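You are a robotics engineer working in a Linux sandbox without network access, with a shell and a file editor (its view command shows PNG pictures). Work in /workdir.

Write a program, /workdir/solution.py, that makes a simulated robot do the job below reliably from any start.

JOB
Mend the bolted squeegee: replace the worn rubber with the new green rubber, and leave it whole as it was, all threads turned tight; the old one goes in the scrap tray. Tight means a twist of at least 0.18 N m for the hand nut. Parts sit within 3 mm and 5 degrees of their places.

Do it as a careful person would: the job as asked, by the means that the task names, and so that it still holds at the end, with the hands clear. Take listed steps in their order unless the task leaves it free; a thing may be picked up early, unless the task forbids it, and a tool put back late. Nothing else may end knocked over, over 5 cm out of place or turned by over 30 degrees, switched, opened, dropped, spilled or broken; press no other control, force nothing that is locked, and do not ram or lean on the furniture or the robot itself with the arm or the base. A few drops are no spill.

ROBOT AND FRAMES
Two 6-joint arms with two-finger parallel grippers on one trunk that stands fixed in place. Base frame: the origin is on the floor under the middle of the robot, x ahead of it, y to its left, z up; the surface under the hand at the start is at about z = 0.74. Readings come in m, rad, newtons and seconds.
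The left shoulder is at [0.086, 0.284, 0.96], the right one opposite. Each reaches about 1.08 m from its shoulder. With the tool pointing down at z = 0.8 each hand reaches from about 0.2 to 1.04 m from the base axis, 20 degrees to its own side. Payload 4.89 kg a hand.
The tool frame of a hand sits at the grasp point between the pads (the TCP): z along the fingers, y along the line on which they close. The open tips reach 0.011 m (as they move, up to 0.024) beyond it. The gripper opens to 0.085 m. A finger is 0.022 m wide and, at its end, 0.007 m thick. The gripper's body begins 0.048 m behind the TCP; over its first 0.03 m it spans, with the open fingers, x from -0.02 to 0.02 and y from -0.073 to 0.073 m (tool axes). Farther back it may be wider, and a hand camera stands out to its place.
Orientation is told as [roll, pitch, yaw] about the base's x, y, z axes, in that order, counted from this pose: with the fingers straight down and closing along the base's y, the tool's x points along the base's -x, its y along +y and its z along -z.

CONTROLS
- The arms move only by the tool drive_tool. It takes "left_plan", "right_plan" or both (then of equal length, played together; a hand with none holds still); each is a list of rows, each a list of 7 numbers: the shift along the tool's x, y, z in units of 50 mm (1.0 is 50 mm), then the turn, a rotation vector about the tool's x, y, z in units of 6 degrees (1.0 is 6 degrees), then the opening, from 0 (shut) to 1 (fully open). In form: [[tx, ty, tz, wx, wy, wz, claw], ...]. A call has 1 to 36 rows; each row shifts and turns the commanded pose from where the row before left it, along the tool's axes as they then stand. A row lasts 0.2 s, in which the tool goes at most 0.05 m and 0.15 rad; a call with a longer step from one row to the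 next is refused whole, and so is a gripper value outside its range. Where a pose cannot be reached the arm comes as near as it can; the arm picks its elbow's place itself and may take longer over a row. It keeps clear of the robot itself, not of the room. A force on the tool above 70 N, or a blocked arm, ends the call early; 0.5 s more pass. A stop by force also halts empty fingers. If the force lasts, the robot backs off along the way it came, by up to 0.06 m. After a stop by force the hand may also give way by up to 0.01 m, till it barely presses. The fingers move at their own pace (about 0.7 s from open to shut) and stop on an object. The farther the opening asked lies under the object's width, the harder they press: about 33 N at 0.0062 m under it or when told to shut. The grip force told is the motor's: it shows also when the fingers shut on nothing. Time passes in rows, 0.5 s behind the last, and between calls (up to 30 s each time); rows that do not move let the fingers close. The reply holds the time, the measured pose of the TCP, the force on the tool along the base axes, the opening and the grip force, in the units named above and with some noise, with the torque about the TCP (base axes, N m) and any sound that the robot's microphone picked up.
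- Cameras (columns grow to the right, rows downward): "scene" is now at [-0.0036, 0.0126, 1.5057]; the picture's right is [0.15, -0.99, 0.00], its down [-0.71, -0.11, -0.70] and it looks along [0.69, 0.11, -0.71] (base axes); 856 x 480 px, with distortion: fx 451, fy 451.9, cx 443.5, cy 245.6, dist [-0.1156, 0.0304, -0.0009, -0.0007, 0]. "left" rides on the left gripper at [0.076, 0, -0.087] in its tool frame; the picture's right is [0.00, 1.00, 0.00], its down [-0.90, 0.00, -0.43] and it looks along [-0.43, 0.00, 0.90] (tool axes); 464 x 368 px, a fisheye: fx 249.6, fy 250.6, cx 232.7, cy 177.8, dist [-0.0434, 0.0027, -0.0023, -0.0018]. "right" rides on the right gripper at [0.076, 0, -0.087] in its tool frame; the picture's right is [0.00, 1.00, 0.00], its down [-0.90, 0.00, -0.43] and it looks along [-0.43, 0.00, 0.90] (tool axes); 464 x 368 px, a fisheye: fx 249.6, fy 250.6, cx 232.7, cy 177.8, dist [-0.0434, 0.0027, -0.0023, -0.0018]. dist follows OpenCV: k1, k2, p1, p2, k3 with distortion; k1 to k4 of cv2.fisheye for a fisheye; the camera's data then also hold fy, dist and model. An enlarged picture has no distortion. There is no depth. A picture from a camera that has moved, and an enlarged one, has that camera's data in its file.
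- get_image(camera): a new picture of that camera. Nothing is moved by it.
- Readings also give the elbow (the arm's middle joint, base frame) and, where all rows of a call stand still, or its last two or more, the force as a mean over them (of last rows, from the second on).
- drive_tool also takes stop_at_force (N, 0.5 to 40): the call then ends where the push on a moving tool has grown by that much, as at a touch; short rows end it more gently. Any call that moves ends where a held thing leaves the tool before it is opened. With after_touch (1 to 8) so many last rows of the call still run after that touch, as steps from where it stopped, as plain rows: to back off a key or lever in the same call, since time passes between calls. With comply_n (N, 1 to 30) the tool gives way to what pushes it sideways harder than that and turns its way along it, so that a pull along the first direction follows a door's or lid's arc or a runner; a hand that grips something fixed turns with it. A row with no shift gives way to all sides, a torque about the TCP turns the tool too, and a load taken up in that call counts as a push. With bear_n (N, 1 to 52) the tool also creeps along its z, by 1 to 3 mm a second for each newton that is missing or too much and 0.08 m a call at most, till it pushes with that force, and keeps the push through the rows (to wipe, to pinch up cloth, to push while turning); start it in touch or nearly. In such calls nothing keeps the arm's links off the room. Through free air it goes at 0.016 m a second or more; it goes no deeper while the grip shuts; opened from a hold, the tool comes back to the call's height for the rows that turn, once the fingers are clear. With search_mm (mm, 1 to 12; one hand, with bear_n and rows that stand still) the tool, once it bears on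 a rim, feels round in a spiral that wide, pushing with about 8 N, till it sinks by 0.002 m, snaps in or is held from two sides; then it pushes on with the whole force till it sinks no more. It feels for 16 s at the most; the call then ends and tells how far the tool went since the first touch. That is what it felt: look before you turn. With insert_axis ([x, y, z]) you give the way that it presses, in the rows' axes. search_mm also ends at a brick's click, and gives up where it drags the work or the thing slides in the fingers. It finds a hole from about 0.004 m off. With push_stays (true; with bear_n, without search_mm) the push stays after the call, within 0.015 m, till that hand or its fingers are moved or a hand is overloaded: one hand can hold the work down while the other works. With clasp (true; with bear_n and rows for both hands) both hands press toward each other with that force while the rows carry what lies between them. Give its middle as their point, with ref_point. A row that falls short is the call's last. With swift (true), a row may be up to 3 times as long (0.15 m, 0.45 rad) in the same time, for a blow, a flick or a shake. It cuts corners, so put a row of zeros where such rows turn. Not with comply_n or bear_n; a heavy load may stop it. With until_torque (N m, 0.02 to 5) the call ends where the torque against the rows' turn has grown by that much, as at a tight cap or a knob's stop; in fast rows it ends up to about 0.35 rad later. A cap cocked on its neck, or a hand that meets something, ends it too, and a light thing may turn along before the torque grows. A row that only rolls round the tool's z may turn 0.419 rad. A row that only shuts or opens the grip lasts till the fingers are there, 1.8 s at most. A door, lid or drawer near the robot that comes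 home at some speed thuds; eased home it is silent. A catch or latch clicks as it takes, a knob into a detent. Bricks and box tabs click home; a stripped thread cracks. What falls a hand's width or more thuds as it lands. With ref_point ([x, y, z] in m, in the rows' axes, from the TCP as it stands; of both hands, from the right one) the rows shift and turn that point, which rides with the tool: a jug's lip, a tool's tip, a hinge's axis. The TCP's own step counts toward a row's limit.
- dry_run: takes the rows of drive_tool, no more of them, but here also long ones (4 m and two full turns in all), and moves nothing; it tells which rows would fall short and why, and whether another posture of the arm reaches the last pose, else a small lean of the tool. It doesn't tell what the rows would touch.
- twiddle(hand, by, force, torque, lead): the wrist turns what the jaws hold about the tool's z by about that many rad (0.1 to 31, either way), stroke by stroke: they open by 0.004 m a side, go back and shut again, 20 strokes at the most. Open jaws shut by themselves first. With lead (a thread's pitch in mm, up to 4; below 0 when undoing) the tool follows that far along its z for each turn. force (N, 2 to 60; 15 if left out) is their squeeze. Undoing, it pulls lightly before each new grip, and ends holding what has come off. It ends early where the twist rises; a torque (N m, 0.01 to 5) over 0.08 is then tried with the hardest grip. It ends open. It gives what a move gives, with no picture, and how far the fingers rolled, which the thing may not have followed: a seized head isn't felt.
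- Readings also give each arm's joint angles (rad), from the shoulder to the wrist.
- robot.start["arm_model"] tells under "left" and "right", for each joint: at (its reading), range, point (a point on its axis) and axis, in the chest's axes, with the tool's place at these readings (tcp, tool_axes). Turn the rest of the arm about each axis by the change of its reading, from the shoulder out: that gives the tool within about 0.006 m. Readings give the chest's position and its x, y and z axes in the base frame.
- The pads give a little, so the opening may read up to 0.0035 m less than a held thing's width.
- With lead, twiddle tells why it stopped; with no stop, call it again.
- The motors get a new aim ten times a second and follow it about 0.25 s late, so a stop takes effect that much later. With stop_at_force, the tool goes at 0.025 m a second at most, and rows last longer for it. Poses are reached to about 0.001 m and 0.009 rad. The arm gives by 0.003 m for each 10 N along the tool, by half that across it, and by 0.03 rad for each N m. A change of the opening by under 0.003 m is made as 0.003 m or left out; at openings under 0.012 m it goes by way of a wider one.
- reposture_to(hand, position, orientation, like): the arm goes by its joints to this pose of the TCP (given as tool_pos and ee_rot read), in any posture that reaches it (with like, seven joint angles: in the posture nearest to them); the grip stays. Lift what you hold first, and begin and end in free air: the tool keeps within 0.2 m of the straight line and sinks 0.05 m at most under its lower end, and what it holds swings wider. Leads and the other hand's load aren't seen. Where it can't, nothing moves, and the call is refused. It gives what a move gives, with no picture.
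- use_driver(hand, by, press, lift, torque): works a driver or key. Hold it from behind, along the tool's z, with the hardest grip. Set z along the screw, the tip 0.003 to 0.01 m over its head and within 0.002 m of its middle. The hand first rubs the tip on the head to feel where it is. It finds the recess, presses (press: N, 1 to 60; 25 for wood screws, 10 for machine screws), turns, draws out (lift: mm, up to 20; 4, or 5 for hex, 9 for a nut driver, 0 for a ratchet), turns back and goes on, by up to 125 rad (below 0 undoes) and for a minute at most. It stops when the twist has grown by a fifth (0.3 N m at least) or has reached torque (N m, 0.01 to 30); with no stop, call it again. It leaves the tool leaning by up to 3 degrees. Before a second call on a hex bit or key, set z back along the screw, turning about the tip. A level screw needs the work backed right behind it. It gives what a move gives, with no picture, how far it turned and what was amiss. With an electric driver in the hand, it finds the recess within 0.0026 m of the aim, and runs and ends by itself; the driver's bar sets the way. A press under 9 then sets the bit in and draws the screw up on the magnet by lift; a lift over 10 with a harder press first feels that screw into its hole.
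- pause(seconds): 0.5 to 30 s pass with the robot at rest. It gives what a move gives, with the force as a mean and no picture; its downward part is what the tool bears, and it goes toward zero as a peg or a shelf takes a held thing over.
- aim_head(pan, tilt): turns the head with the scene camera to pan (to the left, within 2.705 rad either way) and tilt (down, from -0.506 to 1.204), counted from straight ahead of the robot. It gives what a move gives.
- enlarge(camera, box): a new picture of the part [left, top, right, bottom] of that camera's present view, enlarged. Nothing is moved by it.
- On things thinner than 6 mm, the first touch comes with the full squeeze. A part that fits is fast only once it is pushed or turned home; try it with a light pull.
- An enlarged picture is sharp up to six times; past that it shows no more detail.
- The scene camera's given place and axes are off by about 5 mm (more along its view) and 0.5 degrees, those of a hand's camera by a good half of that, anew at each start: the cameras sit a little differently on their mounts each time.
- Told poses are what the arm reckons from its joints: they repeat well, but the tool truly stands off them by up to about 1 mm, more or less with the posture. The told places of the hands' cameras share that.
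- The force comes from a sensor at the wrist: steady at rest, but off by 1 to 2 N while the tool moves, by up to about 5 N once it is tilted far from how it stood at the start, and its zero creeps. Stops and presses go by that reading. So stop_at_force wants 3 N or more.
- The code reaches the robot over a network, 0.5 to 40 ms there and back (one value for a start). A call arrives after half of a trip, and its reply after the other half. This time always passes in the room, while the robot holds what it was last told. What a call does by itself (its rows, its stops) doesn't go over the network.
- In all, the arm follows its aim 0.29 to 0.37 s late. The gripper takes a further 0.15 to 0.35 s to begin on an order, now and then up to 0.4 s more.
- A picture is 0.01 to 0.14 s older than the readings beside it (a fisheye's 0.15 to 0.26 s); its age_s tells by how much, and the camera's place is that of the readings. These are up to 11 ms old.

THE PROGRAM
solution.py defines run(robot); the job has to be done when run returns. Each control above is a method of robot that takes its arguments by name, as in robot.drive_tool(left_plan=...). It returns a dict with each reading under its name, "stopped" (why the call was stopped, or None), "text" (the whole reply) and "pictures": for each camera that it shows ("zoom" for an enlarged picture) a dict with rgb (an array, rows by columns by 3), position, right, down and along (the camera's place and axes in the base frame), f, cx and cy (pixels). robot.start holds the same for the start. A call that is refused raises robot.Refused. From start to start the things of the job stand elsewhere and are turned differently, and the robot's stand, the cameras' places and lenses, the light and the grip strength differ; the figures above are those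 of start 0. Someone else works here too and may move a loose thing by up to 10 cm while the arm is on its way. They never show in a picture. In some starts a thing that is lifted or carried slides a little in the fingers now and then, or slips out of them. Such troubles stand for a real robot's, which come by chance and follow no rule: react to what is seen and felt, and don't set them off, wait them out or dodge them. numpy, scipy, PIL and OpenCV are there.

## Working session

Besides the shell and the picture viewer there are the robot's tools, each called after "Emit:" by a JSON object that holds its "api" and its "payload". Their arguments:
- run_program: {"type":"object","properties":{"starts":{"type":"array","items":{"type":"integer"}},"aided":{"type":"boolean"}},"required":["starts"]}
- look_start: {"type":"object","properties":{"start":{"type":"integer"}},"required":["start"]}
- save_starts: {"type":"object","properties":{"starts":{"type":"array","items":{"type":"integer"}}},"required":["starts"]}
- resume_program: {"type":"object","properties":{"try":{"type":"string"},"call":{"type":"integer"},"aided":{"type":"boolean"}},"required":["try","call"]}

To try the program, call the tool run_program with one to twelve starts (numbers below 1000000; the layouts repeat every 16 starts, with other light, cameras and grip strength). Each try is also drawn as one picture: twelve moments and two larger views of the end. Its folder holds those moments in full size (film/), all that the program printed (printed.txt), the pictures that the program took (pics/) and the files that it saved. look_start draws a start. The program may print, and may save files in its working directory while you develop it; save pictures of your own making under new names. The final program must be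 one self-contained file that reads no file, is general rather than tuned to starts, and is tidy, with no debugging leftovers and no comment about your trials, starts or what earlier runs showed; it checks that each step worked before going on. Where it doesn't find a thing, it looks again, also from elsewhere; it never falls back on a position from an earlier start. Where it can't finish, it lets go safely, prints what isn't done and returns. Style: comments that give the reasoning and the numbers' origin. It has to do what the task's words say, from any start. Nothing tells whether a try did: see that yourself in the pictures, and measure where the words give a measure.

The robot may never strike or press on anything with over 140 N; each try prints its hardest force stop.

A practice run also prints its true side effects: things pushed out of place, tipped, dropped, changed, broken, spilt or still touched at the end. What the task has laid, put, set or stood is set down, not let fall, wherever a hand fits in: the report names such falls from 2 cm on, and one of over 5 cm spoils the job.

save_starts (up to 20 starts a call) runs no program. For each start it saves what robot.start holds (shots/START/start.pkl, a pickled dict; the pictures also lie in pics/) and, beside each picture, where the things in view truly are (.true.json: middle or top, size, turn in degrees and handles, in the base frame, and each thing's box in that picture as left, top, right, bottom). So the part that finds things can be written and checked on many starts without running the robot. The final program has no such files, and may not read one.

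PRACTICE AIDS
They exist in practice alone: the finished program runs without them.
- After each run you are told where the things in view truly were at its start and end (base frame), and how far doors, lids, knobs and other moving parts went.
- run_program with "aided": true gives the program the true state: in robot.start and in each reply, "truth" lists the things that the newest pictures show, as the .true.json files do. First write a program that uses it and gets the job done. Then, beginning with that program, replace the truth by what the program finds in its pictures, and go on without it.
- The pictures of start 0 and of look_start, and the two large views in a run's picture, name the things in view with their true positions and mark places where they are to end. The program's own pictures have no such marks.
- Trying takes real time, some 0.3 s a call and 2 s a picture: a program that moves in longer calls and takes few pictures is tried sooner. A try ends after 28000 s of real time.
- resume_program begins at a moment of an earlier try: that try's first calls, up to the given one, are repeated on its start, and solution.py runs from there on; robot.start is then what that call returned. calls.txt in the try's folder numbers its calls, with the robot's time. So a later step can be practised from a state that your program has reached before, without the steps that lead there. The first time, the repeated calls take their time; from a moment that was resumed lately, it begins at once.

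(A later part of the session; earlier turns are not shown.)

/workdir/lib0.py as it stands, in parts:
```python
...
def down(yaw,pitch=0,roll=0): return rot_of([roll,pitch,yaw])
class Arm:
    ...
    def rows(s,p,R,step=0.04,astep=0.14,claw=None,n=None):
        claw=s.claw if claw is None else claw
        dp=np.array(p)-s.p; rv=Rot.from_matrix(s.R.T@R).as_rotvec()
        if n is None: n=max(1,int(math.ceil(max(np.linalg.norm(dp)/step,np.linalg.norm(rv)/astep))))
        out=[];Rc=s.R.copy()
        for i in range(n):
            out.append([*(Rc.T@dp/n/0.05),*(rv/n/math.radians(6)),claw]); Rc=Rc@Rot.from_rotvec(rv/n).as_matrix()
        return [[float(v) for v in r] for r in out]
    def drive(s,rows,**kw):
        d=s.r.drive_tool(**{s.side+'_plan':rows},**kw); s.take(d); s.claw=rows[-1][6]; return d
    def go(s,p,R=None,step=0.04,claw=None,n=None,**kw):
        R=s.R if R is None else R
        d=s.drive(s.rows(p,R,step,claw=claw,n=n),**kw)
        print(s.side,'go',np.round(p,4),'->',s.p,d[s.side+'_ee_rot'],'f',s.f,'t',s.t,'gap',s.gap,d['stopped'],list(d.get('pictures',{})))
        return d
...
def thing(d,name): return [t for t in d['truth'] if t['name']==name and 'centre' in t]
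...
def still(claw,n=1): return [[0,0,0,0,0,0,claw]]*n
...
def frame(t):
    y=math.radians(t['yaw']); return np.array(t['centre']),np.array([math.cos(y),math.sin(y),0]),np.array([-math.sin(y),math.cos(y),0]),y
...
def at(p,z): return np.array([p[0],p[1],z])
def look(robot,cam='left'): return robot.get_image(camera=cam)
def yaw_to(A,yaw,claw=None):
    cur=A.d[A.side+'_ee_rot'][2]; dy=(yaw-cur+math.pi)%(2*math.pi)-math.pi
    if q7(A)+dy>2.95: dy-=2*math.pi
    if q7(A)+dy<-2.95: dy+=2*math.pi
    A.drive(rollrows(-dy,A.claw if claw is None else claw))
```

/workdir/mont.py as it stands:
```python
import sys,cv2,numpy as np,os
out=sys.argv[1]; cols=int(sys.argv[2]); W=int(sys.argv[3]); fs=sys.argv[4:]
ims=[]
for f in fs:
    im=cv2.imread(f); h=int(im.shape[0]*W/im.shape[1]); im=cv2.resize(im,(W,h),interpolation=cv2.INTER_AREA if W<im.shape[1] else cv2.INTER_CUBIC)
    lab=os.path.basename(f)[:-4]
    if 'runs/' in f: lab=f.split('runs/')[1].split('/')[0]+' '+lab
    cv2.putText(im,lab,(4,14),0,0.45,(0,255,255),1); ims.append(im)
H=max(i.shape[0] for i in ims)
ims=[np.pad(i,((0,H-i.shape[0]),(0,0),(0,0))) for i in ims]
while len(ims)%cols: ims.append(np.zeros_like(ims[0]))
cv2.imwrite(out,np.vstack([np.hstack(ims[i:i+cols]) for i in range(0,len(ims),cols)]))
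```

Emit:
{"api": "run_program", "payload": {"starts": [2,3], "aided": true}}

```text
start 2: the program ran to its end; ended at 169 s after 112 calls; force stops 0; side effects: none; picture: runs/013_start2/film.png
truly, at the start (base frame, m): squeegee handle middle [0.828, 0.097, 0.758], turned -140.0 degrees; green rubber middle [0.984, 0.442, 0.765], turned -103.0 degrees; clamp bar middle [0.809, 0.119, 0.76], turned -140.0 degrees; hand nut middle [0.867, 0.167, 0.773], turned -140.0 degrees; hand nut middle [0.809, 0.119, 0.773], turned -140.0 degrees; hand nut middle [0.752, 0.07, 0.773], turned -140.0 degrees; worn rubber middle [0.802, 0.127, 0.751], turned -140.0 degrees; scrap tray top [0.912, -0.209, 0.744], turned -93.0 degrees; scrap tray middle [0.912, -0.209, 0.755], turned -93.0 degrees
truly, at the end (base frame, m): squeegee handle middle [0.819, 0.149, 0.758], turned 167.0 degrees; green rubber middle [0.984, 0.442, 0.765], turned -103.0 degrees; clamp bar middle [0.825, 0.176, 0.76], turned 167.0 degrees; hand nut middle [0.899, 0.159, 0.773], turned 78.0 degrees; hand nut middle [0.825, 0.176, 0.773], turned 171.0 degrees; hand nut middle [0.752, 0.193, 0.773], turned 42.0 degrees; worn rubber middle [0.828, 0.187, 0.751], turned 167.0 degrees; scrap tray top [0.912, -0.209, 0.744], turned -93.0 degrees; spares board middle [0.984, 0.442, 0.75], turned -103.0 degrees; squeegee leaflet middle [1.165, 0.007, 0.873], turned -93.0 degrees; scrap tray middle [0.912, -0.209, 0.755], turned -93.0 degrees
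and): the torque grew by the amount asked; the commanded pose is n 
0.25 [0.8 1.5 1.6] 0.7926 -6 -0.32 0.0256 (-62.0, -140.0) stopped in row 3 (left hand): the torque grew by the amount asked; the commanded pose is n 
0.3 [ 1.3  0.3 -0.1] 0.7925 -7 -0.3 0.0256 (-62.0, -140.0) stopped in row 3 (left hand): the torque grew by the amount asked; the commanded pose is n 
0.4 [-0.3  0.7  2.9] 0.7918 -20 -0.25 0.0256 (-73.0, -140.0) stopped in row 11 (left hand): the torque grew by the amount asked; the commanded pose is  
0.6 [-0.7 -1.7 11. ] 0.7889 -64 0.39 0.0256 (-89.0, -141.0)  
1.0 [ 0.3 -0.3 12.7] 0.7889 -64 0.54 0.0264 (-124.0, -154.0)  
left go [0.8665 0.1672 0.83  ] -> [0.8672 0.1664 0.8298] [-0.005, 0.0, -0.077] f [ 0.   0.7 -0.1] t [-0.1  -0.01  0.  ] gap 0.036 None []
left go [0.8874 0.1379 0.793 ] -> [0.8866 0.1353 0.7997] [-0.002, -0.007, -0.072] f [-3.5 -4.4 11.1] t [-0.25  0.02 -0.05] gap 0.0387 None []
0.1 [ 3.1  0.1 11.6] 0.805 -64 0.05 0.0 (-14.0, -156.0)  
0.15 [ 0.3  0.2 -0.7] 0.7891 -20 -0.02 0.026 (-13.0, -155.0) stopped in row 5 (left hand): the torque grew by the amount asked; the commanded pose is n 
0.2 [-2.1 -0.5  2.1] 0.7921 -42 -0.2 0.0256 (-53.0, -154.0) stopped in row 9 (left hand): the torque grew by the amount asked; the commanded pose is n 
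0.25 [ 1.  -1.  -0.3] 0.7929 -17 -0.18 0.0256 (-63.0, -150.0) stopped in row 4 (left hand): the torque grew by the amount asked; the commanded pose is n 
0.3 [-0.9  0.   2.4] 0.7916 -22 -0.29 0.0256 (-69.0, -149.0) stopped in row 4 (left hand): the torque grew by the amount asked; the commanded pose is n 
0.4 [-0.2  0.1  0.4] 0.7912 -29 -0.17 0.0256 (-75.0, -147.0) stopped in row 7 (left hand): the torque grew by the amount asked; the commanded pose is n 
0.6 [ 2.8  3.2 12.4] 0.7889 -63 0.28 0.0256 (-83.0, -147.0)  
1.0 [ 1.4  2.8 11.5] 0.7889 -64 0.38 0.0256 (-89.0, 163.0)  
left go [0.82  0.105 0.83 ] -> [0.8204 0.1051 0.8301] [0.005, 0.003, -0.073] f [ 0.4  0.  -0.4] t [0.01 0.05 0.  ] gap 0.0364 None []
left go [0.826 0.165 0.793] -> [0.8263 0.166  0.7956] [-0.005, -0.003, -0.07] f [-0.2  0.5  4.1] t [0.1  0.16 0.  ] gap 0.0396 None []
0.1 [ 0.3  0.5 -0.2] 0.8053 -4 -0.02 0.0 (4.0, 167.0) the jaws are shut, and hold nothing fingers rolled: 0.0; strokes: 0; stopped: the jaws are shut, and hold nothing
0.2 [ 0.6  0.6 -0.4] 0.8053 -4 0.0 0.0 (4.0, 167.0) the jaws are shut, and hold nothing fingers rolled: 0.0; strokes: 0; stopped: the jaws are shut, and hold nothing
340.0882830619812 169.1

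start 3: the program ran to its end; ended at 161 s after 112 calls; force stops 0; side effects: none; picture: runs/013_start3/film.png
truly, at the start (base frame, m): squeegee handle middle [0.915, 0.25, 0.758], turned -73.0 degrees; green rubber middle [0.872, 0.538, 0.765], turned -72.0 degrees; clamp bar middle [0.887, 0.242, 0.76], turned -73.0 degrees; hand nut middle [0.865, 0.313, 0.773], turned -73.0 degrees; hand nut middle [0.887, 0.242, 0.773], turned -73.0 degrees; hand nut middle [0.909, 0.17, 0.773], turned -73.0 degrees; worn rubber middle [0.877, 0.238, 0.751], turned -73.0 degrees; scrap tray top [0.886, -0.069, 0.744], turned -101.0 degrees; spares board middle [0.872, 0.538, 0.75], turned -72.0 degrees; scrap tray middle [0.886, -0.069, 0.755], turned -101.0 degrees
truly, at the end (base frame, m): squeegee handle middle [0.839, 0.242, 0.758], turned -123.0 degrees; green rubber middle [0.872, 0.538, 0.765], turned -72.0 degrees; clamp bar middle [0.815, 0.258, 0.76], turned -123.0 degrees; hand nut middle [0.856, 0.321, 0.773], turned 146.0 degrees; hand nut middle [0.815, 0.258, 0.773], turned -113.0 degrees; hand nut middle [0.774, 0.195, 0.773], turned 147.0 degrees; worn rubber middle [0.806, 0.264, 0.751], turned -123.0 degrees; scrap tray top [0.886, -0.069, 0.744], turned -101.0 degrees; squeegee leaflet middle [1.127, 0.245, 0.873], turned -90.0 degrees; spares board middle [0.872, 0.538, 0.75], turned -72.0 degrees; scrap tray middle [0.886, -0.069, 0.755], turned -101.0 degrees
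-0.6 -0.4] 0.7932 57 -0.22 0.0256 (-66.0, -72.0) stopped in row 5 (left hand): the torque grew by the amount asked; the commanded pose is n 
0.3 [-1.5  0.   5.2] 0.7928 56 -0.19 0.0256 (-67.0, -72.0) stopped in row 5 (left hand): the torque grew by the amount asked; the commanded pose is n 
0.4 [ 1.2 -0.3 -0.7] 0.7919 47 -0.13 0.0256 (-74.0, -72.0) stopped in row 11 (left hand): the torque grew by the amount asked; the commanded pose is  
0.6 [-3.1  0.5 13. ] 0.7886 3 0.22 0.0256 (-90.0, -73.0)  
1.0 [-2.   0.4 11.8] 0.7886 3 0.23 0.0256 (-90.0, -75.0)  
left go [0.8651 0.3137 0.83  ] -> [0.8647 0.3142 0.8314] [-0.004, -0.005, 1.094] f [-0.3  0.5 -0.7] t [-0.07 -0.04 -0.03] gap 0.0364 None []
left go [0.8726 0.3144 0.793 ] -> [0.873  0.3139 0.7933] [0.005, -0.002, 1.096] f [-0.2 -0.1  0.2] t [ 0.   -0.03 -0.02] gap 0.0364 None []
0.1 [ 0.6 -0.3  1.3] 0.7924 7 -0.23 0.0256 (-57.0, -73.0) stopped in row 11 (left hand): the torque grew by the amount asked; the commanded pose is  
0.15 [-0.9  0.3  0.9] 0.7924 54 -0.33 0.0256 (-67.0, -73.0) stopped in row 3 (left hand): the torque grew by the amount asked; the commanded pose is n 
0.2 [-0.1  0.   0. ] 0.792 55 -0.19 0.0256 (-68.0, -72.0) stopped in row 3 (left hand): the torque grew by the amount asked; the commanded pose is n 
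0.25 [ 0.7 -0.9 -1.4] 0.7917 55 -0.16 0.0256 (-69.0, -70.0) stopped in row 3 (left hand): the torque grew by the amount asked; the commanded pose is n 
0.3 [ 0.1 -0.3 -0.3] 0.7917 55 -0.13 0.0256 (-72.0, -67.0) stopped in row 4 (left hand): the torque grew by the amount asked; the commanded pose is n 
0.4 [-0.7  0.1  1.4] 0.792 53 -0.31 0.0256 (-74.0, -67.0) stopped in row 4 (left hand): the torque grew by the amount asked; the commanded pose is n 
0.6 [-2.7 -3.5 10.8] 0.7887 3 0.26 0.0256 (-89.0, -70.0)  
1.0 [-2.3  1.6  9.8] 0.7886 3 0.48 0.026 (-91.0, -126.0)  
left go [0.892 0.242 0.83 ] -> [0.8924 0.2415 0.83  ] [0.0, 0.003, 1.094] f [ 0.3  0.  -0.5] t [-0.01  0.04 -0.04] gap 0.0364 None []
left go [0.829 0.254 0.793] -> [0.8275 0.2558 0.7973] [-0.003, -0.005, 1.101] f [-1.1  3.2  5.9] t [ 0.07 -0.02 -0.03] gap 0.0389 None []
0.1 [-0.7  0.5  0. ] 0.8048 63 -0.02 0.0 (9.0, -123.0) the jaws are shut, and hold nothing fingers rolled: 0.0; strokes: 0; stopped: the jaws are shut, and hold nothing
0.2 [-0.5  0.2 -0.2] 0.8048 63 -0.03 0.0 (9.0, -123.0) the jaws are shut, and hold nothing fingers rolled: 0.0; strokes: 0; stopped: the jaws are shut, and hold nothing
322.90082693099976 161.1
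```

```bash
cd /workdir; for R in runs/013_start2 runs/013_start3; do grep -v 'left go' $R/printed.txt | sed 's/(left hand): the torque grew.*/TQ/' | cut -c1-230 | tr -s ' '| head -12; done
```

```text
0.1 [ 2.4 -0.2 0. ] 0.7928 -50 -0.04 0.0256 (-45.0, -140.0) stopped in row 27 TQ
0.15 [1.8 1.3 0.1] 0.7927 -13 -0.07 0.0264 (-54.0, -140.0) stopped in row 6 TQ
0.2 [0.9 0.1 0.4] 0.7928 -10 -0.13 0.026 (-60.0, -140.0) stopped in row 5 TQ
0.25 [0.8 1.5 1.6] 0.7926 -6 -0.32 0.0256 (-62.0, -140.0) stopped in row 3 TQ
0.3 [ 1.3 0.3 -0.1] 0.7925 -7 -0.3 0.0256 (-62.0, -140.0) stopped in row 3 TQ
0.4 [-0.3 0.7 2.9] 0.7918 -20 -0.25 0.0256 (-73.0, -140.0) stopped in row 11 TQ
0.6 [-0.7 -1.7 11. ] 0.7889 -64 0.39 0.0256 (-89.0, -141.0) 
1.0 [ 0.3 -0.3 12.7] 0.7889 -64 0.54 0.0264 (-124.0, -154.0) 
0.1 [ 3.1 0.1 11.6] 0.805 -64 0.05 0.0 (-14.0, -156.0) 
0.15 [ 0.3 0.2 -0.7] 0.7891 -20 -0.02 0.026 (-13.0, -155.0) stopped in row 5 TQ
0.2 [-2.1 -0.5 2.1] 0.7921 -42 -0.2 0.0256 (-53.0, -154.0) stopped in row 9 TQ
0.25 [ 1. -1. -0.3] 0.7929 -17 -0.18 0.0256 (-63.0, -150.0) stopped in row 4 TQ
0.1 [ 2.1 -0.3 -0.6] 0.7932 15 -0.29 0.0256 (-48.0, -73.0) stopped in row 30 TQ
0.15 [-1.6 0.5 1.6] 0.7937 54 -0.06 0.0264 (-56.0, -73.0) stopped in row 6 TQ
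0.2 [ 1. -1. 0.] 0.794 54 -0.16 0.026 (-66.0, -72.0) stopped in row 6 TQ
0.25 [ 0.7 -0.6 -0.4] 0.7932 57 -0.22 0.0256 (-66.0, -72.0) stopped in row 5 TQ
0.3 [-1.5 0. 5.2] 0.7928 56 -0.19 0.0256 (-67.0, -72.0) stopped in row 5 TQ
0.4 [ 1.2 -0.3 -0.7] 0.7919 47 -0.13 0.0256 (-74.0, -72.0) stopped in row 11 TQ
0.6 [-3.1 0.5 13. ] 0.7886 3 0.22 0.0256 (-90.0, -73.0) 
1.0 [-2. 0.4 11.8] 0.7886 3 0.23 0.0256 (-90.0, -75.0) 
0.1 [ 0.6 -0.3 1.3] 0.7924 7 -0.23 0.0256 (-57.0, -73.0) stopped in row 11 TQ
0.15 [-0.9 0.3 0.9] 0.7924 54 -0.33 0.0256 (-67.0, -73.0) stopped in row 3 TQ
0.2 [-0.1 0. 0. ] 0.792 55 -0.19 0.0256 (-68.0, -72.0) stopped in row 3 TQ
0.25 [ 0.7 -0.9 -1.4] 0.7917 55 -0.16 0.0256 (-69.0, -70.0) stopped in row 3 TQ
```

```bash
cd /workdir; cat > body.py <<'EOF'
def run(robot):
    L=Arm(robot,'left')
    o,eu,ev,y=frame(thing(robot.start,'clamp bar')[0]); yaw=y+math.pi/2
    L.go(at(o,0.85),down(yaw),claw=1)
    for dy in (0,-math.pi/2,math.pi/2,math.pi):
        yaw_to(L,yaw+dy)
        for z in (0.85,0.815):
            L.drive(L.rows(at(o,z),down(yaw+dy))+still(1,3)); d=look(robot); c=d['pictures']['left']
            print(L.p,L.d['left_ee_rot'],c['position'],c['along'])
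            robot.enlarge(camera='left',box=[100,0,364,264] if abs(dy)==math.pi/2 else [60,60,404,300])
        L.go(at(o,0.85))
    yaw_to(L,yaw+math.pi/2)
    L.drive(L.rows(at(o,0.80),down(yaw+math.pi/2))+still(1,3)); robot.enlarge(camera='left',box=[182,30,282,130])
    L.go(at(o,0.86))
    # side views
    L.drive(L.rows(at(o+0.16*eu,0.82),down(yaw+math.pi/2,-0.0)))
    R=Rot.from_rotvec(ev*0.7).as_matrix()@L.R
    L.drive(L.rows(at(o+0.13*eu+0.03*ev,0.81),R)+still(1,3)); look(robot);robot.enlarge(camera='left',box=[130,60,334,264])
EOF
cat lib0.py body.py > solution.py
```

```text
(no output)
```

Emit:
{"api": "run_program", "payload": {"starts": [0,5], "aided": true}}

```text
start 0: the program ran to its end; ended at 33 s after 41 calls; force stops 0; side effects: none; picture: runs/014_start0/film.png
truly, at the start (base frame, m): squeegee handle middle [0.73, 0.096, 0.758], turned -135.0 degrees; green rubber middle [0.863, 0.429, 0.765], turned -108.0 degrees; clamp bar middle [0.71, 0.116, 0.76], turned -135.0 degrees; hand nut middle [0.762, 0.169, 0.773], turned -135.0 degrees; hand nut middle [0.71, 0.116, 0.773], turned -135.0 degrees; hand nut middle [0.657, 0.063, 0.773], turned -135.0 degrees; worn rubber middle [0.702, 0.124, 0.751], turned -135.0 degrees; scrap tray top [0.841, -0.184, 0.744], turned -84.0 degrees; scrap tray middle [0.841, -0.184, 0.755], turned -84.0 degrees; folded teal t-shirt middle [0.655, -0.579, 0.792], turned -90.0 degrees; folded teal t-shirt middle [0.662, -0.573, 0.771], turned -89.0 degrees; folded teal t-shirt middle [0.654, -0.581, 0.75], turned -91.0 degrees; spares board middle [0.863, 0.429, 0.75], turned -108.0 degrees
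truly, at the end (base frame, m): squeegee handle middle [0.73, 0.096, 0.758], turned -135.0 degrees; green rubber middle [0.863, 0.429, 0.765], turned -108.0 degrees; clamp bar middle [0.71, 0.116, 0.76], turned -135.0 degrees; hand nut middle [0.762, 0.169, 0.773], turned -135.0 degrees; hand nut middle [0.71, 0.116, 0.773], turned -135.0 degrees; hand nut middle [0.657, 0.063, 0.773], turned -135.0 degrees; worn rubber middle [0.702, 0.124, 0.751], turned -135.0 degrees; scrap tray top [0.841, -0.184, 0.744], turned -84.0 degrees; scrap tray middle [0.841, -0.184, 0.755], turned -84.0 degrees; folded teal t-shirt middle [0.655, -0.579, 0.792], turned -90.0 degrees; folded teal t-shirt middle [0.662, -0.573, 0.771], turned -89.0 degrees; folded teal t-shirt middle [0.654, -0.581, 0.75], turned -91.0 degrees
left go [0.71  0.116 0.85 ] -> [0.7106 0.1166 0.8497] [-0.002, 0.0, -0.78] f [-0.2  0.2 -0.1] t [-0.03 -0.02  0.01] gap 0.0851 None []
[0.7097 0.1156 0.8498] [-0.002, -0.001, -0.789] [0.6561 0.1696 0.9367] [ 0.3031 -0.306  -0.9025]
[0.7095 0.1166 0.8156] [0.004, 0.005, -0.78] [0.6557 0.1691 0.903 ] [ 0.3056 -0.2955 -0.9051]
left go [0.71  0.116 0.85 ] -> [0.7108 0.1155 0.8498] [0.005, 0.003, -0.78] f [-0.2  0.4 -0.4] t [-0.05 -0.02 -0.01] gap 0.0851 None []
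[0.7095 0.1167 0.8496] [0.0, 0.002, -2.358] [0.7637 0.1698 0.9366] [-0.3025 -0.3024 -0.9039]
[0.71   0.1155 0.8152] [0.0, 0.002, -2.358] [0.7639 0.169  0.9022] [-0.3025 -0.3023 -0.9039]
left go [0.71  0.116 0.85 ] -> [0.7099 0.1166 0.8502] [0.001, 0.004, -2.358] f [ 0.5 -0.2 -0.5] t [ 0.02  0.08 -0.01] gap 0.0851 None []
[0.7101 0.1157 0.8504] [-0.002, -0.002, 0.777] [0.6558 0.0618 0.9371] [ 0.3083  0.3032 -0.9017]
[0.7102 0.1165 0.8142] [-0.002, -0.002, 0.786] [0.6562 0.0621 0.901 ] [ 0.3058  0.306  -0.9016]
left go [0.71  0.116 0.85 ] -> [0.7102 0.1156 0.8503] [-0.002, -0.002, 0.786] f [-0.3 -0.1 -0.4] t [ 0.03 -0.05  0.  ] gap 0.0851 None []
[0.7104 0.1156 0.8503] [0.0, -0.002, 2.354] [0.7645 0.061  0.9372] [-0.306   0.3057 -0.9016]
[0.7092 0.1163 0.8145] [0.0, -0.002, 2.354] [0.7638 0.062  0.9013] [-0.3061  0.3056 -0.9016]
left go [0.71  0.116 0.85 ] -> [0.7103 0.1166 0.8503] [-0.002, 0.002, 2.356] f [ 0.1  0.3 -0.7] t [-0.04  0.01  0.01] gap 0.0851 None []
left go [0.71  0.116 0.86 ] -> [0.7105 0.1158 0.8593] [0.002, -0.003, 0.787] f [-0.3  0.3 -0.4] t [-0.04 -0.04  0.  ] gap 0.0851 None []

start 5: the program ran to its end; ended at 33 s after 41 calls; force stops 0; side effects: none; picture: runs/014_start5/film.png
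truly, at the start (base frame, m): squeegee handle middle [0.697, 0.201, 0.758], turned -136.0 degrees; green rubber middle [0.834, 0.498, 0.765], turned -76.0 degrees; clamp bar middle [0.677, 0.222, 0.76], turned -136.0 degrees; hand nut middle [0.731, 0.274, 0.773], turned -136.0 degrees; hand nut middle [0.677, 0.222, 0.773], turned -136.0 degrees; hand nut middle [0.623, 0.17, 0.773], turned -136.0 degrees; worn rubber middle [0.669, 0.23, 0.751], turned -136.0 degrees; scrap tray top [0.835, -0.116, 0.744], turned -88.0 degrees; scrap tray middle [0.835, -0.116, 0.755], turned -88.0 degrees
truly, at the end (base frame, m): squeegee handle middle [0.697, 0.201, 0.758], turned -136.0 degrees; green rubber middle [0.834, 0.498, 0.765], turned -76.0 degrees; clamp bar middle [0.677, 0.222, 0.76], turned -136.0 degrees; hand nut middle [0.731, 0.274, 0.773], turned -136.0 degrees; hand nut middle [0.677, 0.222, 0.773], turned -136.0 degrees; hand nut middle [0.623, 0.17, 0.773], turned -136.0 degrees; worn rubber middle [0.669, 0.23, 0.751], turned -136.0 degrees; scrap tray top [0.835, -0.116, 0.744], turned -88.0 degrees; scrap tray middle [0.835, -0.116, 0.755], turned -88.0 degrees; squeegee leaflet middle [1.061, 0.095, 0.873], turned -91.0 degrees
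left go [0.677 0.222 0.85 ] -> [0.677  0.2219 0.8497] [-0.002, 0.002, -0.801] f [ 0.1  0.1 -0.1] t [0.02 0.   0.02] gap 0.0853 None []
[0.6771 0.2222 0.8498] [0.0, -0.002, -0.808] [0.6244 0.277  0.9367] [ 0.2969 -0.3145 -0.9017]
[0.6765 0.2221 0.8154] [0.0, -0.002, -0.808] [0.6237 0.2768 0.9019] [ 0.297  -0.3146 -0.9016]
left go [0.677 0.222 0.85 ] -> [0.6771 0.2218 0.8502] [0.0, -0.002, -0.808] f [ 0.  -0.1 -0.4] t [ 0.03 -0.01  0.  ] gap 0.0853 None []
[0.677  0.2216 0.8503] [0.002, 0.002, -2.375] [0.7319 0.2741 0.9372] [-0.309  -0.2989 -0.9029]
[0.6772 0.2228 0.8144] [0.002, 0.002, -2.375] [0.7319 0.275  0.9014] [-0.3089 -0.2991 -0.9029]
left go [0.677 0.222 0.85 ] -> [0.6769 0.2217 0.8493] [0.002, 0.002, -2.375] f [ 0.1  0.4 -0.6] t [-0.05  0.01 -0.02] gap 0.0853 None []
[0.6774 0.2218 0.8501] [-0.006, 0.002, 0.77] [0.6221 0.1684 0.9369] [ 0.3117  0.2935 -0.9038]
[0.6762 0.2224 0.815 ] [0.007, 0.002, 0.761] [0.6218 0.1689 0.9022] [ 0.306   0.2979 -0.9042]
left go [0.677 0.222 0.85 ] -> [0.6772 0.2223 0.85  ] [0.007, 0.002, 0.761] f [ 0.4 -0.1 -0.4] t [ 0.04  0.03 -0.02] gap 0.0853 None []
[0.6774 0.2218 0.8502] [0.0, 0.003, 2.341] [0.7306 0.1667 0.9374] [-0.2976  0.3054 -0.9045]
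[0.6766 0.2224 0.8143] [0.0, 0.003, 2.341] [0.7295 0.1672 0.9017] [-0.2976  0.3054 -0.9045]
left go [0.677 0.222 0.85 ] -> [0.6769 0.2215 0.8505] [0.0, 0.005, 2.341] f [ 0.4  0.5 -0.6] t [-0.03  0.05 -0.02] gap 0.0853 None []
left go [0.677 0.222 0.86 ] -> [0.6765 0.2216 0.8602] [0.002, -0.002, 0.77] f [ 0.3  0.1 -0.9] t [ 0.02  0.03 -0.01] gap 0.0853 None []
```

```bash
cd /workdir; ls runs/014_start0/pics | grep png | tr '\n' ' '; P=runs/014_start0/pics; Z=($(ls $P/*zoom.png)); python3 mont.py tmp/a.png 2 700 ${Z[@]: -2}; cat ${Z[-2]%.png}.json
```

```text
000_left.png 000_right.png 000_scene.png 004_left.png 006_zoom.png 008_left.png 009_zoom.png 014_left.png 015_zoom.png 017_left.png 018_zoom.png 023_left.png 024_zoom.png 026_left.png 027_zoom.png 032_left.png 033_zoom.png 035_left.png 036_zoom.png 041_zoom.png 046_left.png 047_zoom.png {"position": [0.6558, 0.0617, 0.8866], "right": [-0.709, 0.7052, 0.0025], "down": [0.6363, 0.6382, 0.4334], "along": [0.304, 0.3088, -0.9012], "f": 922.3, "cx": 235.0, "cy": 642.1, "age_s": 0.212}
```

View /workdir/tmp/a.png

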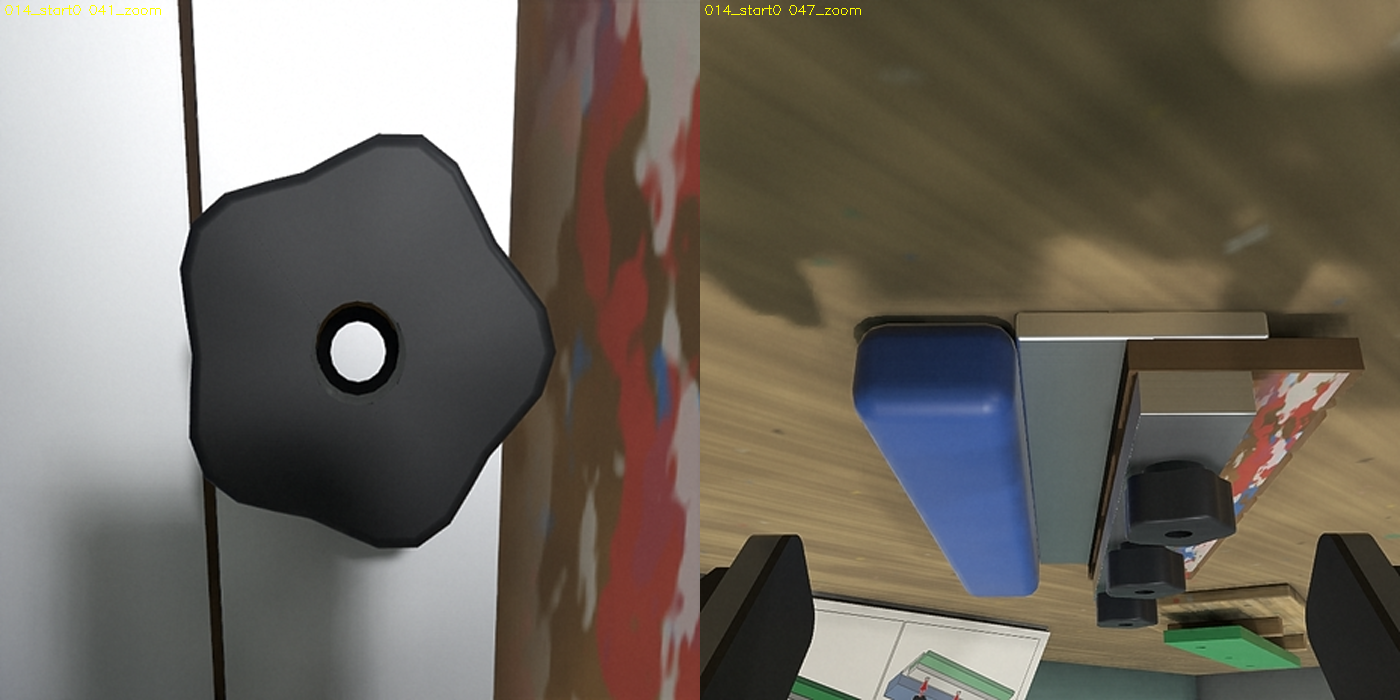

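```bash
cd /workdir; ls; cat lib0.py; cat vis.py; cat mont.py; ls runs; nproc; python -c "import cv2, scipy, numpy; print(cv2.__version__, scipy.__version__, numpy.__version__)"
```

```text
body.py
lib0.py
mont.py
pics
runs
shots
solution.py
start0
tmp
vis.py
import numpy as np, cv2, pickle, math
from scipy.spatial.transform import Rotation as Rot
R0=np.diag([-1.,1.,-1.])
def rot_of(rpy): return Rot.from_euler('xyz',rpy).as_matrix()@R0
def down(yaw,pitch=0,roll=0): return rot_of([roll,pitch,yaw])
class Arm:
    def __init__(s,robot,side):
        s.r=robot; s.side=side; s.take(robot.start); s.claw=s.gap/0.085
        s.claw=min(1,s.claw)
    def take(s,d):
        s.d=d; s.p=np.array(d[s.side+'_tool_pos']); s.R=rot_of(d[s.side+'_ee_rot']); s.gap=d[s.side+'_finger_gap']; s.f=np.array(d[s.side+'_force']); s.t=np.array(d[s.side+'_torque'])
    def rows(s,p,R,step=0.04,astep=0.14,claw=None,n=None):
        claw=s.claw if claw is None else claw
        dp=np.array(p)-s.p; rv=Rot.from_matrix(s.R.T@R).as_rotvec()
        if n is None: n=max(1,int(math.ceil(max(np.linalg.norm(dp)/step,np.linalg.norm(rv)/astep))))
        out=[];Rc=s.R.copy()
        for i in range(n):
            out.append([*(Rc.T@dp/n/0.05),*(rv/n/math.radians(6)),claw]); Rc=Rc@Rot.from_rotvec(rv/n).as_matrix()
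        return [[float(v) for v in r] for r in out]
    def drive(s,rows,**kw):
        d=s.r.drive_tool(**{s.side+'_plan':rows},**kw); s.take(d); s.claw=rows[-1][6]; return d
    def go(s,p,R=None,step=0.04,claw=None,n=None,**kw):
        R=s.R if R is None else R
        d=s.drive(s.rows(p,R,step,claw=claw,n=n),**kw)
        print(s.side,'go',np.round(p,4),'->',s.p,d[s.side+'_ee_rot'],'f',s.f,'t',s.t,'gap',s.gap,d['stopped'],list(d.get('pictures',{})))
        return d
    def grip(s,w,**kw):
        d=s.drive([[0,0,0,0,0,0,w/0.085]],**kw); print('grip',w,s.gap,d[s.side+'_grip_force'],s.f,s.t); return d
def thing(d,name): return [t for t in d['truth'] if t['name']==name and 'centre' in t]
def tr(robot,cam='left',names=('squeegee handle','hand nut','clamp bar','worn rubber','green rubber')):
    d=robot.get_image(camera=cam)
    print('  T',' | '.join(f"{t['name'].split()[0]} {t['centre']} {t['yaw']:.0f}/{t['tilt']}" for t in d['truth'] if t['name'] in names and 'centre' in t)); return d
def extra(d): 
    t=d['text']; return t[t.index('head pan'):].split('\n',1)[-1].replace('\n','; ')
def roll(A,ang,lead=0.0,rate=0.3,**kw):
    n=max(1,int(math.ceil(abs(ang)/rate)))
    d=A.drive([[0,0,lead*ang/n/(2*math.pi)/50,0,0,ang/n/math.radians(6),A.claw]]*n,**kw)
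    print('roll',ang,A.p,d[A.side+'_ee_rot'],'f',A.f,'t',A.t,'gap',A.gap,d['stopped']); return d
np.set_printoptions(precision=4,suppress=True,linewidth=200)
def rollrows(ang,claw,dz=0.0,rate=0.415):
    n=max(1,int(math.ceil(abs(ang)/rate)))
    return [[0,0,dz/n/0.05,0,0,ang/n/math.radians(6),claw]]*n
def still(claw,n=1): return [[0,0,0,0,0,0,claw]]*n
def zrow(dz,claw): return [[0,0,dz/0.05,0,0,0,claw]]
def q7(A): return A.d[A.side+'_joint angles'][6]
def show(A,tag=''):
    d=A.d; print(tag,A.p,d[A.side+'_ee_rot'],'f',d.get(A.side+'_mean force',A.f),'t',A.t,'gap',A.gap,'q7',q7(A),d['clock'],(d['stopped'] or '')[:60],extra(d)[-200:] if 'stopped in' not in extra(d) and 'head pan' not in extra(d) else '')
def reach(g): return -0.0328+math.sqrt(0.057**2-(g/2-0.006)**2)
def frame(t):
    y=math.radians(t['yaw']); return np.array(t['centre']),np.array([math.cos(y),math.sin(y),0]),np.array([-math.sin(y),math.cos(y),0]),y
Z=np.array([0,0,1.])
def at(p,z): return np.array([p[0],p[1],z])
def look(robot,cam='left'): return robot.get_image(camera=cam)
def yaw_to(A,yaw,claw=None):
    cur=A.d[A.side+'_ee_rot'][2]; dy=(yaw-cur+math.pi)%(2*math.pi)-math.pi
    if q7(A)+dy>2.95: dy-=2*math.pi
    if q7(A)+dy<-2.95: dy+=2*math.pi
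    A.drive(rollrows(-dy,A.claw if claw is None else claw))
import numpy as np, cv2, json, math
def load(path):
    c=json.load(open(path[:-4]+'.json')); c['rgb']=cv2.imread(path)[:,:,::-1].copy()
    for k in ('position','right','down','along'): c[k]=np.array(c[k])
    return c
def project(c,P):
    P=np.asarray(P,float); q=(P-c['position'])@np.array([c['right'],c['down'],c['along']]).T
    x=q[...,0]/q[...,2]; y=q[...,1]/q[...,2]
    m=c.get('model'); 
    if m=='fisheye':
        k=c['dist']; r=np.hypot(x,y)+1e-12; t=np.arctan(r); s=t*(1+k[0]*t**2+k[1]*t**4+k[2]*t**6+k[3]*t**8)/r; x=x*s;y=y*s
    elif m=='radial':
        k1,k2,p1,p2,k3=c['dist']; r2=x*x+y*y; s=1+k1*r2+k2*r2**2+k3*r2**3
        x,y=x*s+2*p1*x*y+p2*(r2+2*x*x), y*s+p1*(r2+2*y*y)+2*p2*x*y
    return np.stack([c['cx']+c['f']*x,c['cy']+c.get('fy',c['f'])*y],-1)
def ray(c,uv):
    uv=np.asarray(uv,float).reshape(-1,1,2); K=np.array([[c['f'],0,c['cx']],[0,c.get('fy',c['f']),c['cy']],[0,0,1]])
    m=c.get('model')
    if m=='fisheye': n=cv2.fisheye.undistortPoints(uv,K,np.array(c['dist']))
    elif m=='radial': n=cv2.undistortPoints(uv,K,np.array(c['dist']))
    else: n=cv2.undistortPoints(uv,K,None)
    n=n.reshape(-1,2); d=n[:,:1]*c['right']+n[:,1:]*c['down']+c['along']; return d/np.linalg.norm(d,axis=1,keepdims=True)
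def onz(c,uv,z):
    d=ray(c,uv); return c['position']+d*((z-c['position'][2])/d[:,2:])
def ortho(c,o,yaw,z,U,V,res):
    u=np.arange(U[0],U[1],res); v=np.arange(V[0],V[1],res); uu,vv=np.meshgrid(u,v)
    eu=np.array([math.cos(yaw),math.sin(yaw),0]); ev=np.array([-math.sin(yaw),math.cos(yaw),0])
    P=np.array([o[0],o[1],z])+uu[...,None]*eu+vv[...,None]*ev
    m=project(c,P).astype(np.float32); return cv2.remap(c['rgb'],m[...,0],m[...,1],cv2.INTER_CUBIC)
import sys,cv2,numpy as np,os
out=sys.argv[1]; cols=int(sys.argv[2]); W=int(sys.argv[3]); fs=sys.argv[4:]
ims=[]
for f in fs:
    im=cv2.imread(f); h=int(im.shape[0]*W/im.shape[1]); im=cv2.resize(im,(W,h),interpolation=cv2.INTER_AREA if W<im.shape[1] else cv2.INTER_CUBIC)
    lab=os.path.basename(f)[:-4]
    if 'runs/' in f: lab=f.split('runs/')[1].split('/')[0]+' '+lab
    cv2.putText(im,lab,(4,14),0,0.45,(0,255,255),1); ims.append(im)
H=max(i.shape[0] for i in ims)
ims=[np.pad(i,((0,H-i.shape[0]),(0,0),(0,0))) for i in ims]
while len(ims)%cols: ims.append(np.zeros_like(ims[0]))
cv2.imwrite(out,np.vstack([np.hstack(ims[i:i+cols]) for i in range(0,len(ims),cols)]))
002_start0
003_start0
004_start0
005_start0
006_start0
007_start0
008_start0
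009_start0
010_start0
011_start1
012_start2
012_start3
013_start2
013_start3
014_start0
014_start5
2
4.12.0 1.16.1 2.3.5
```

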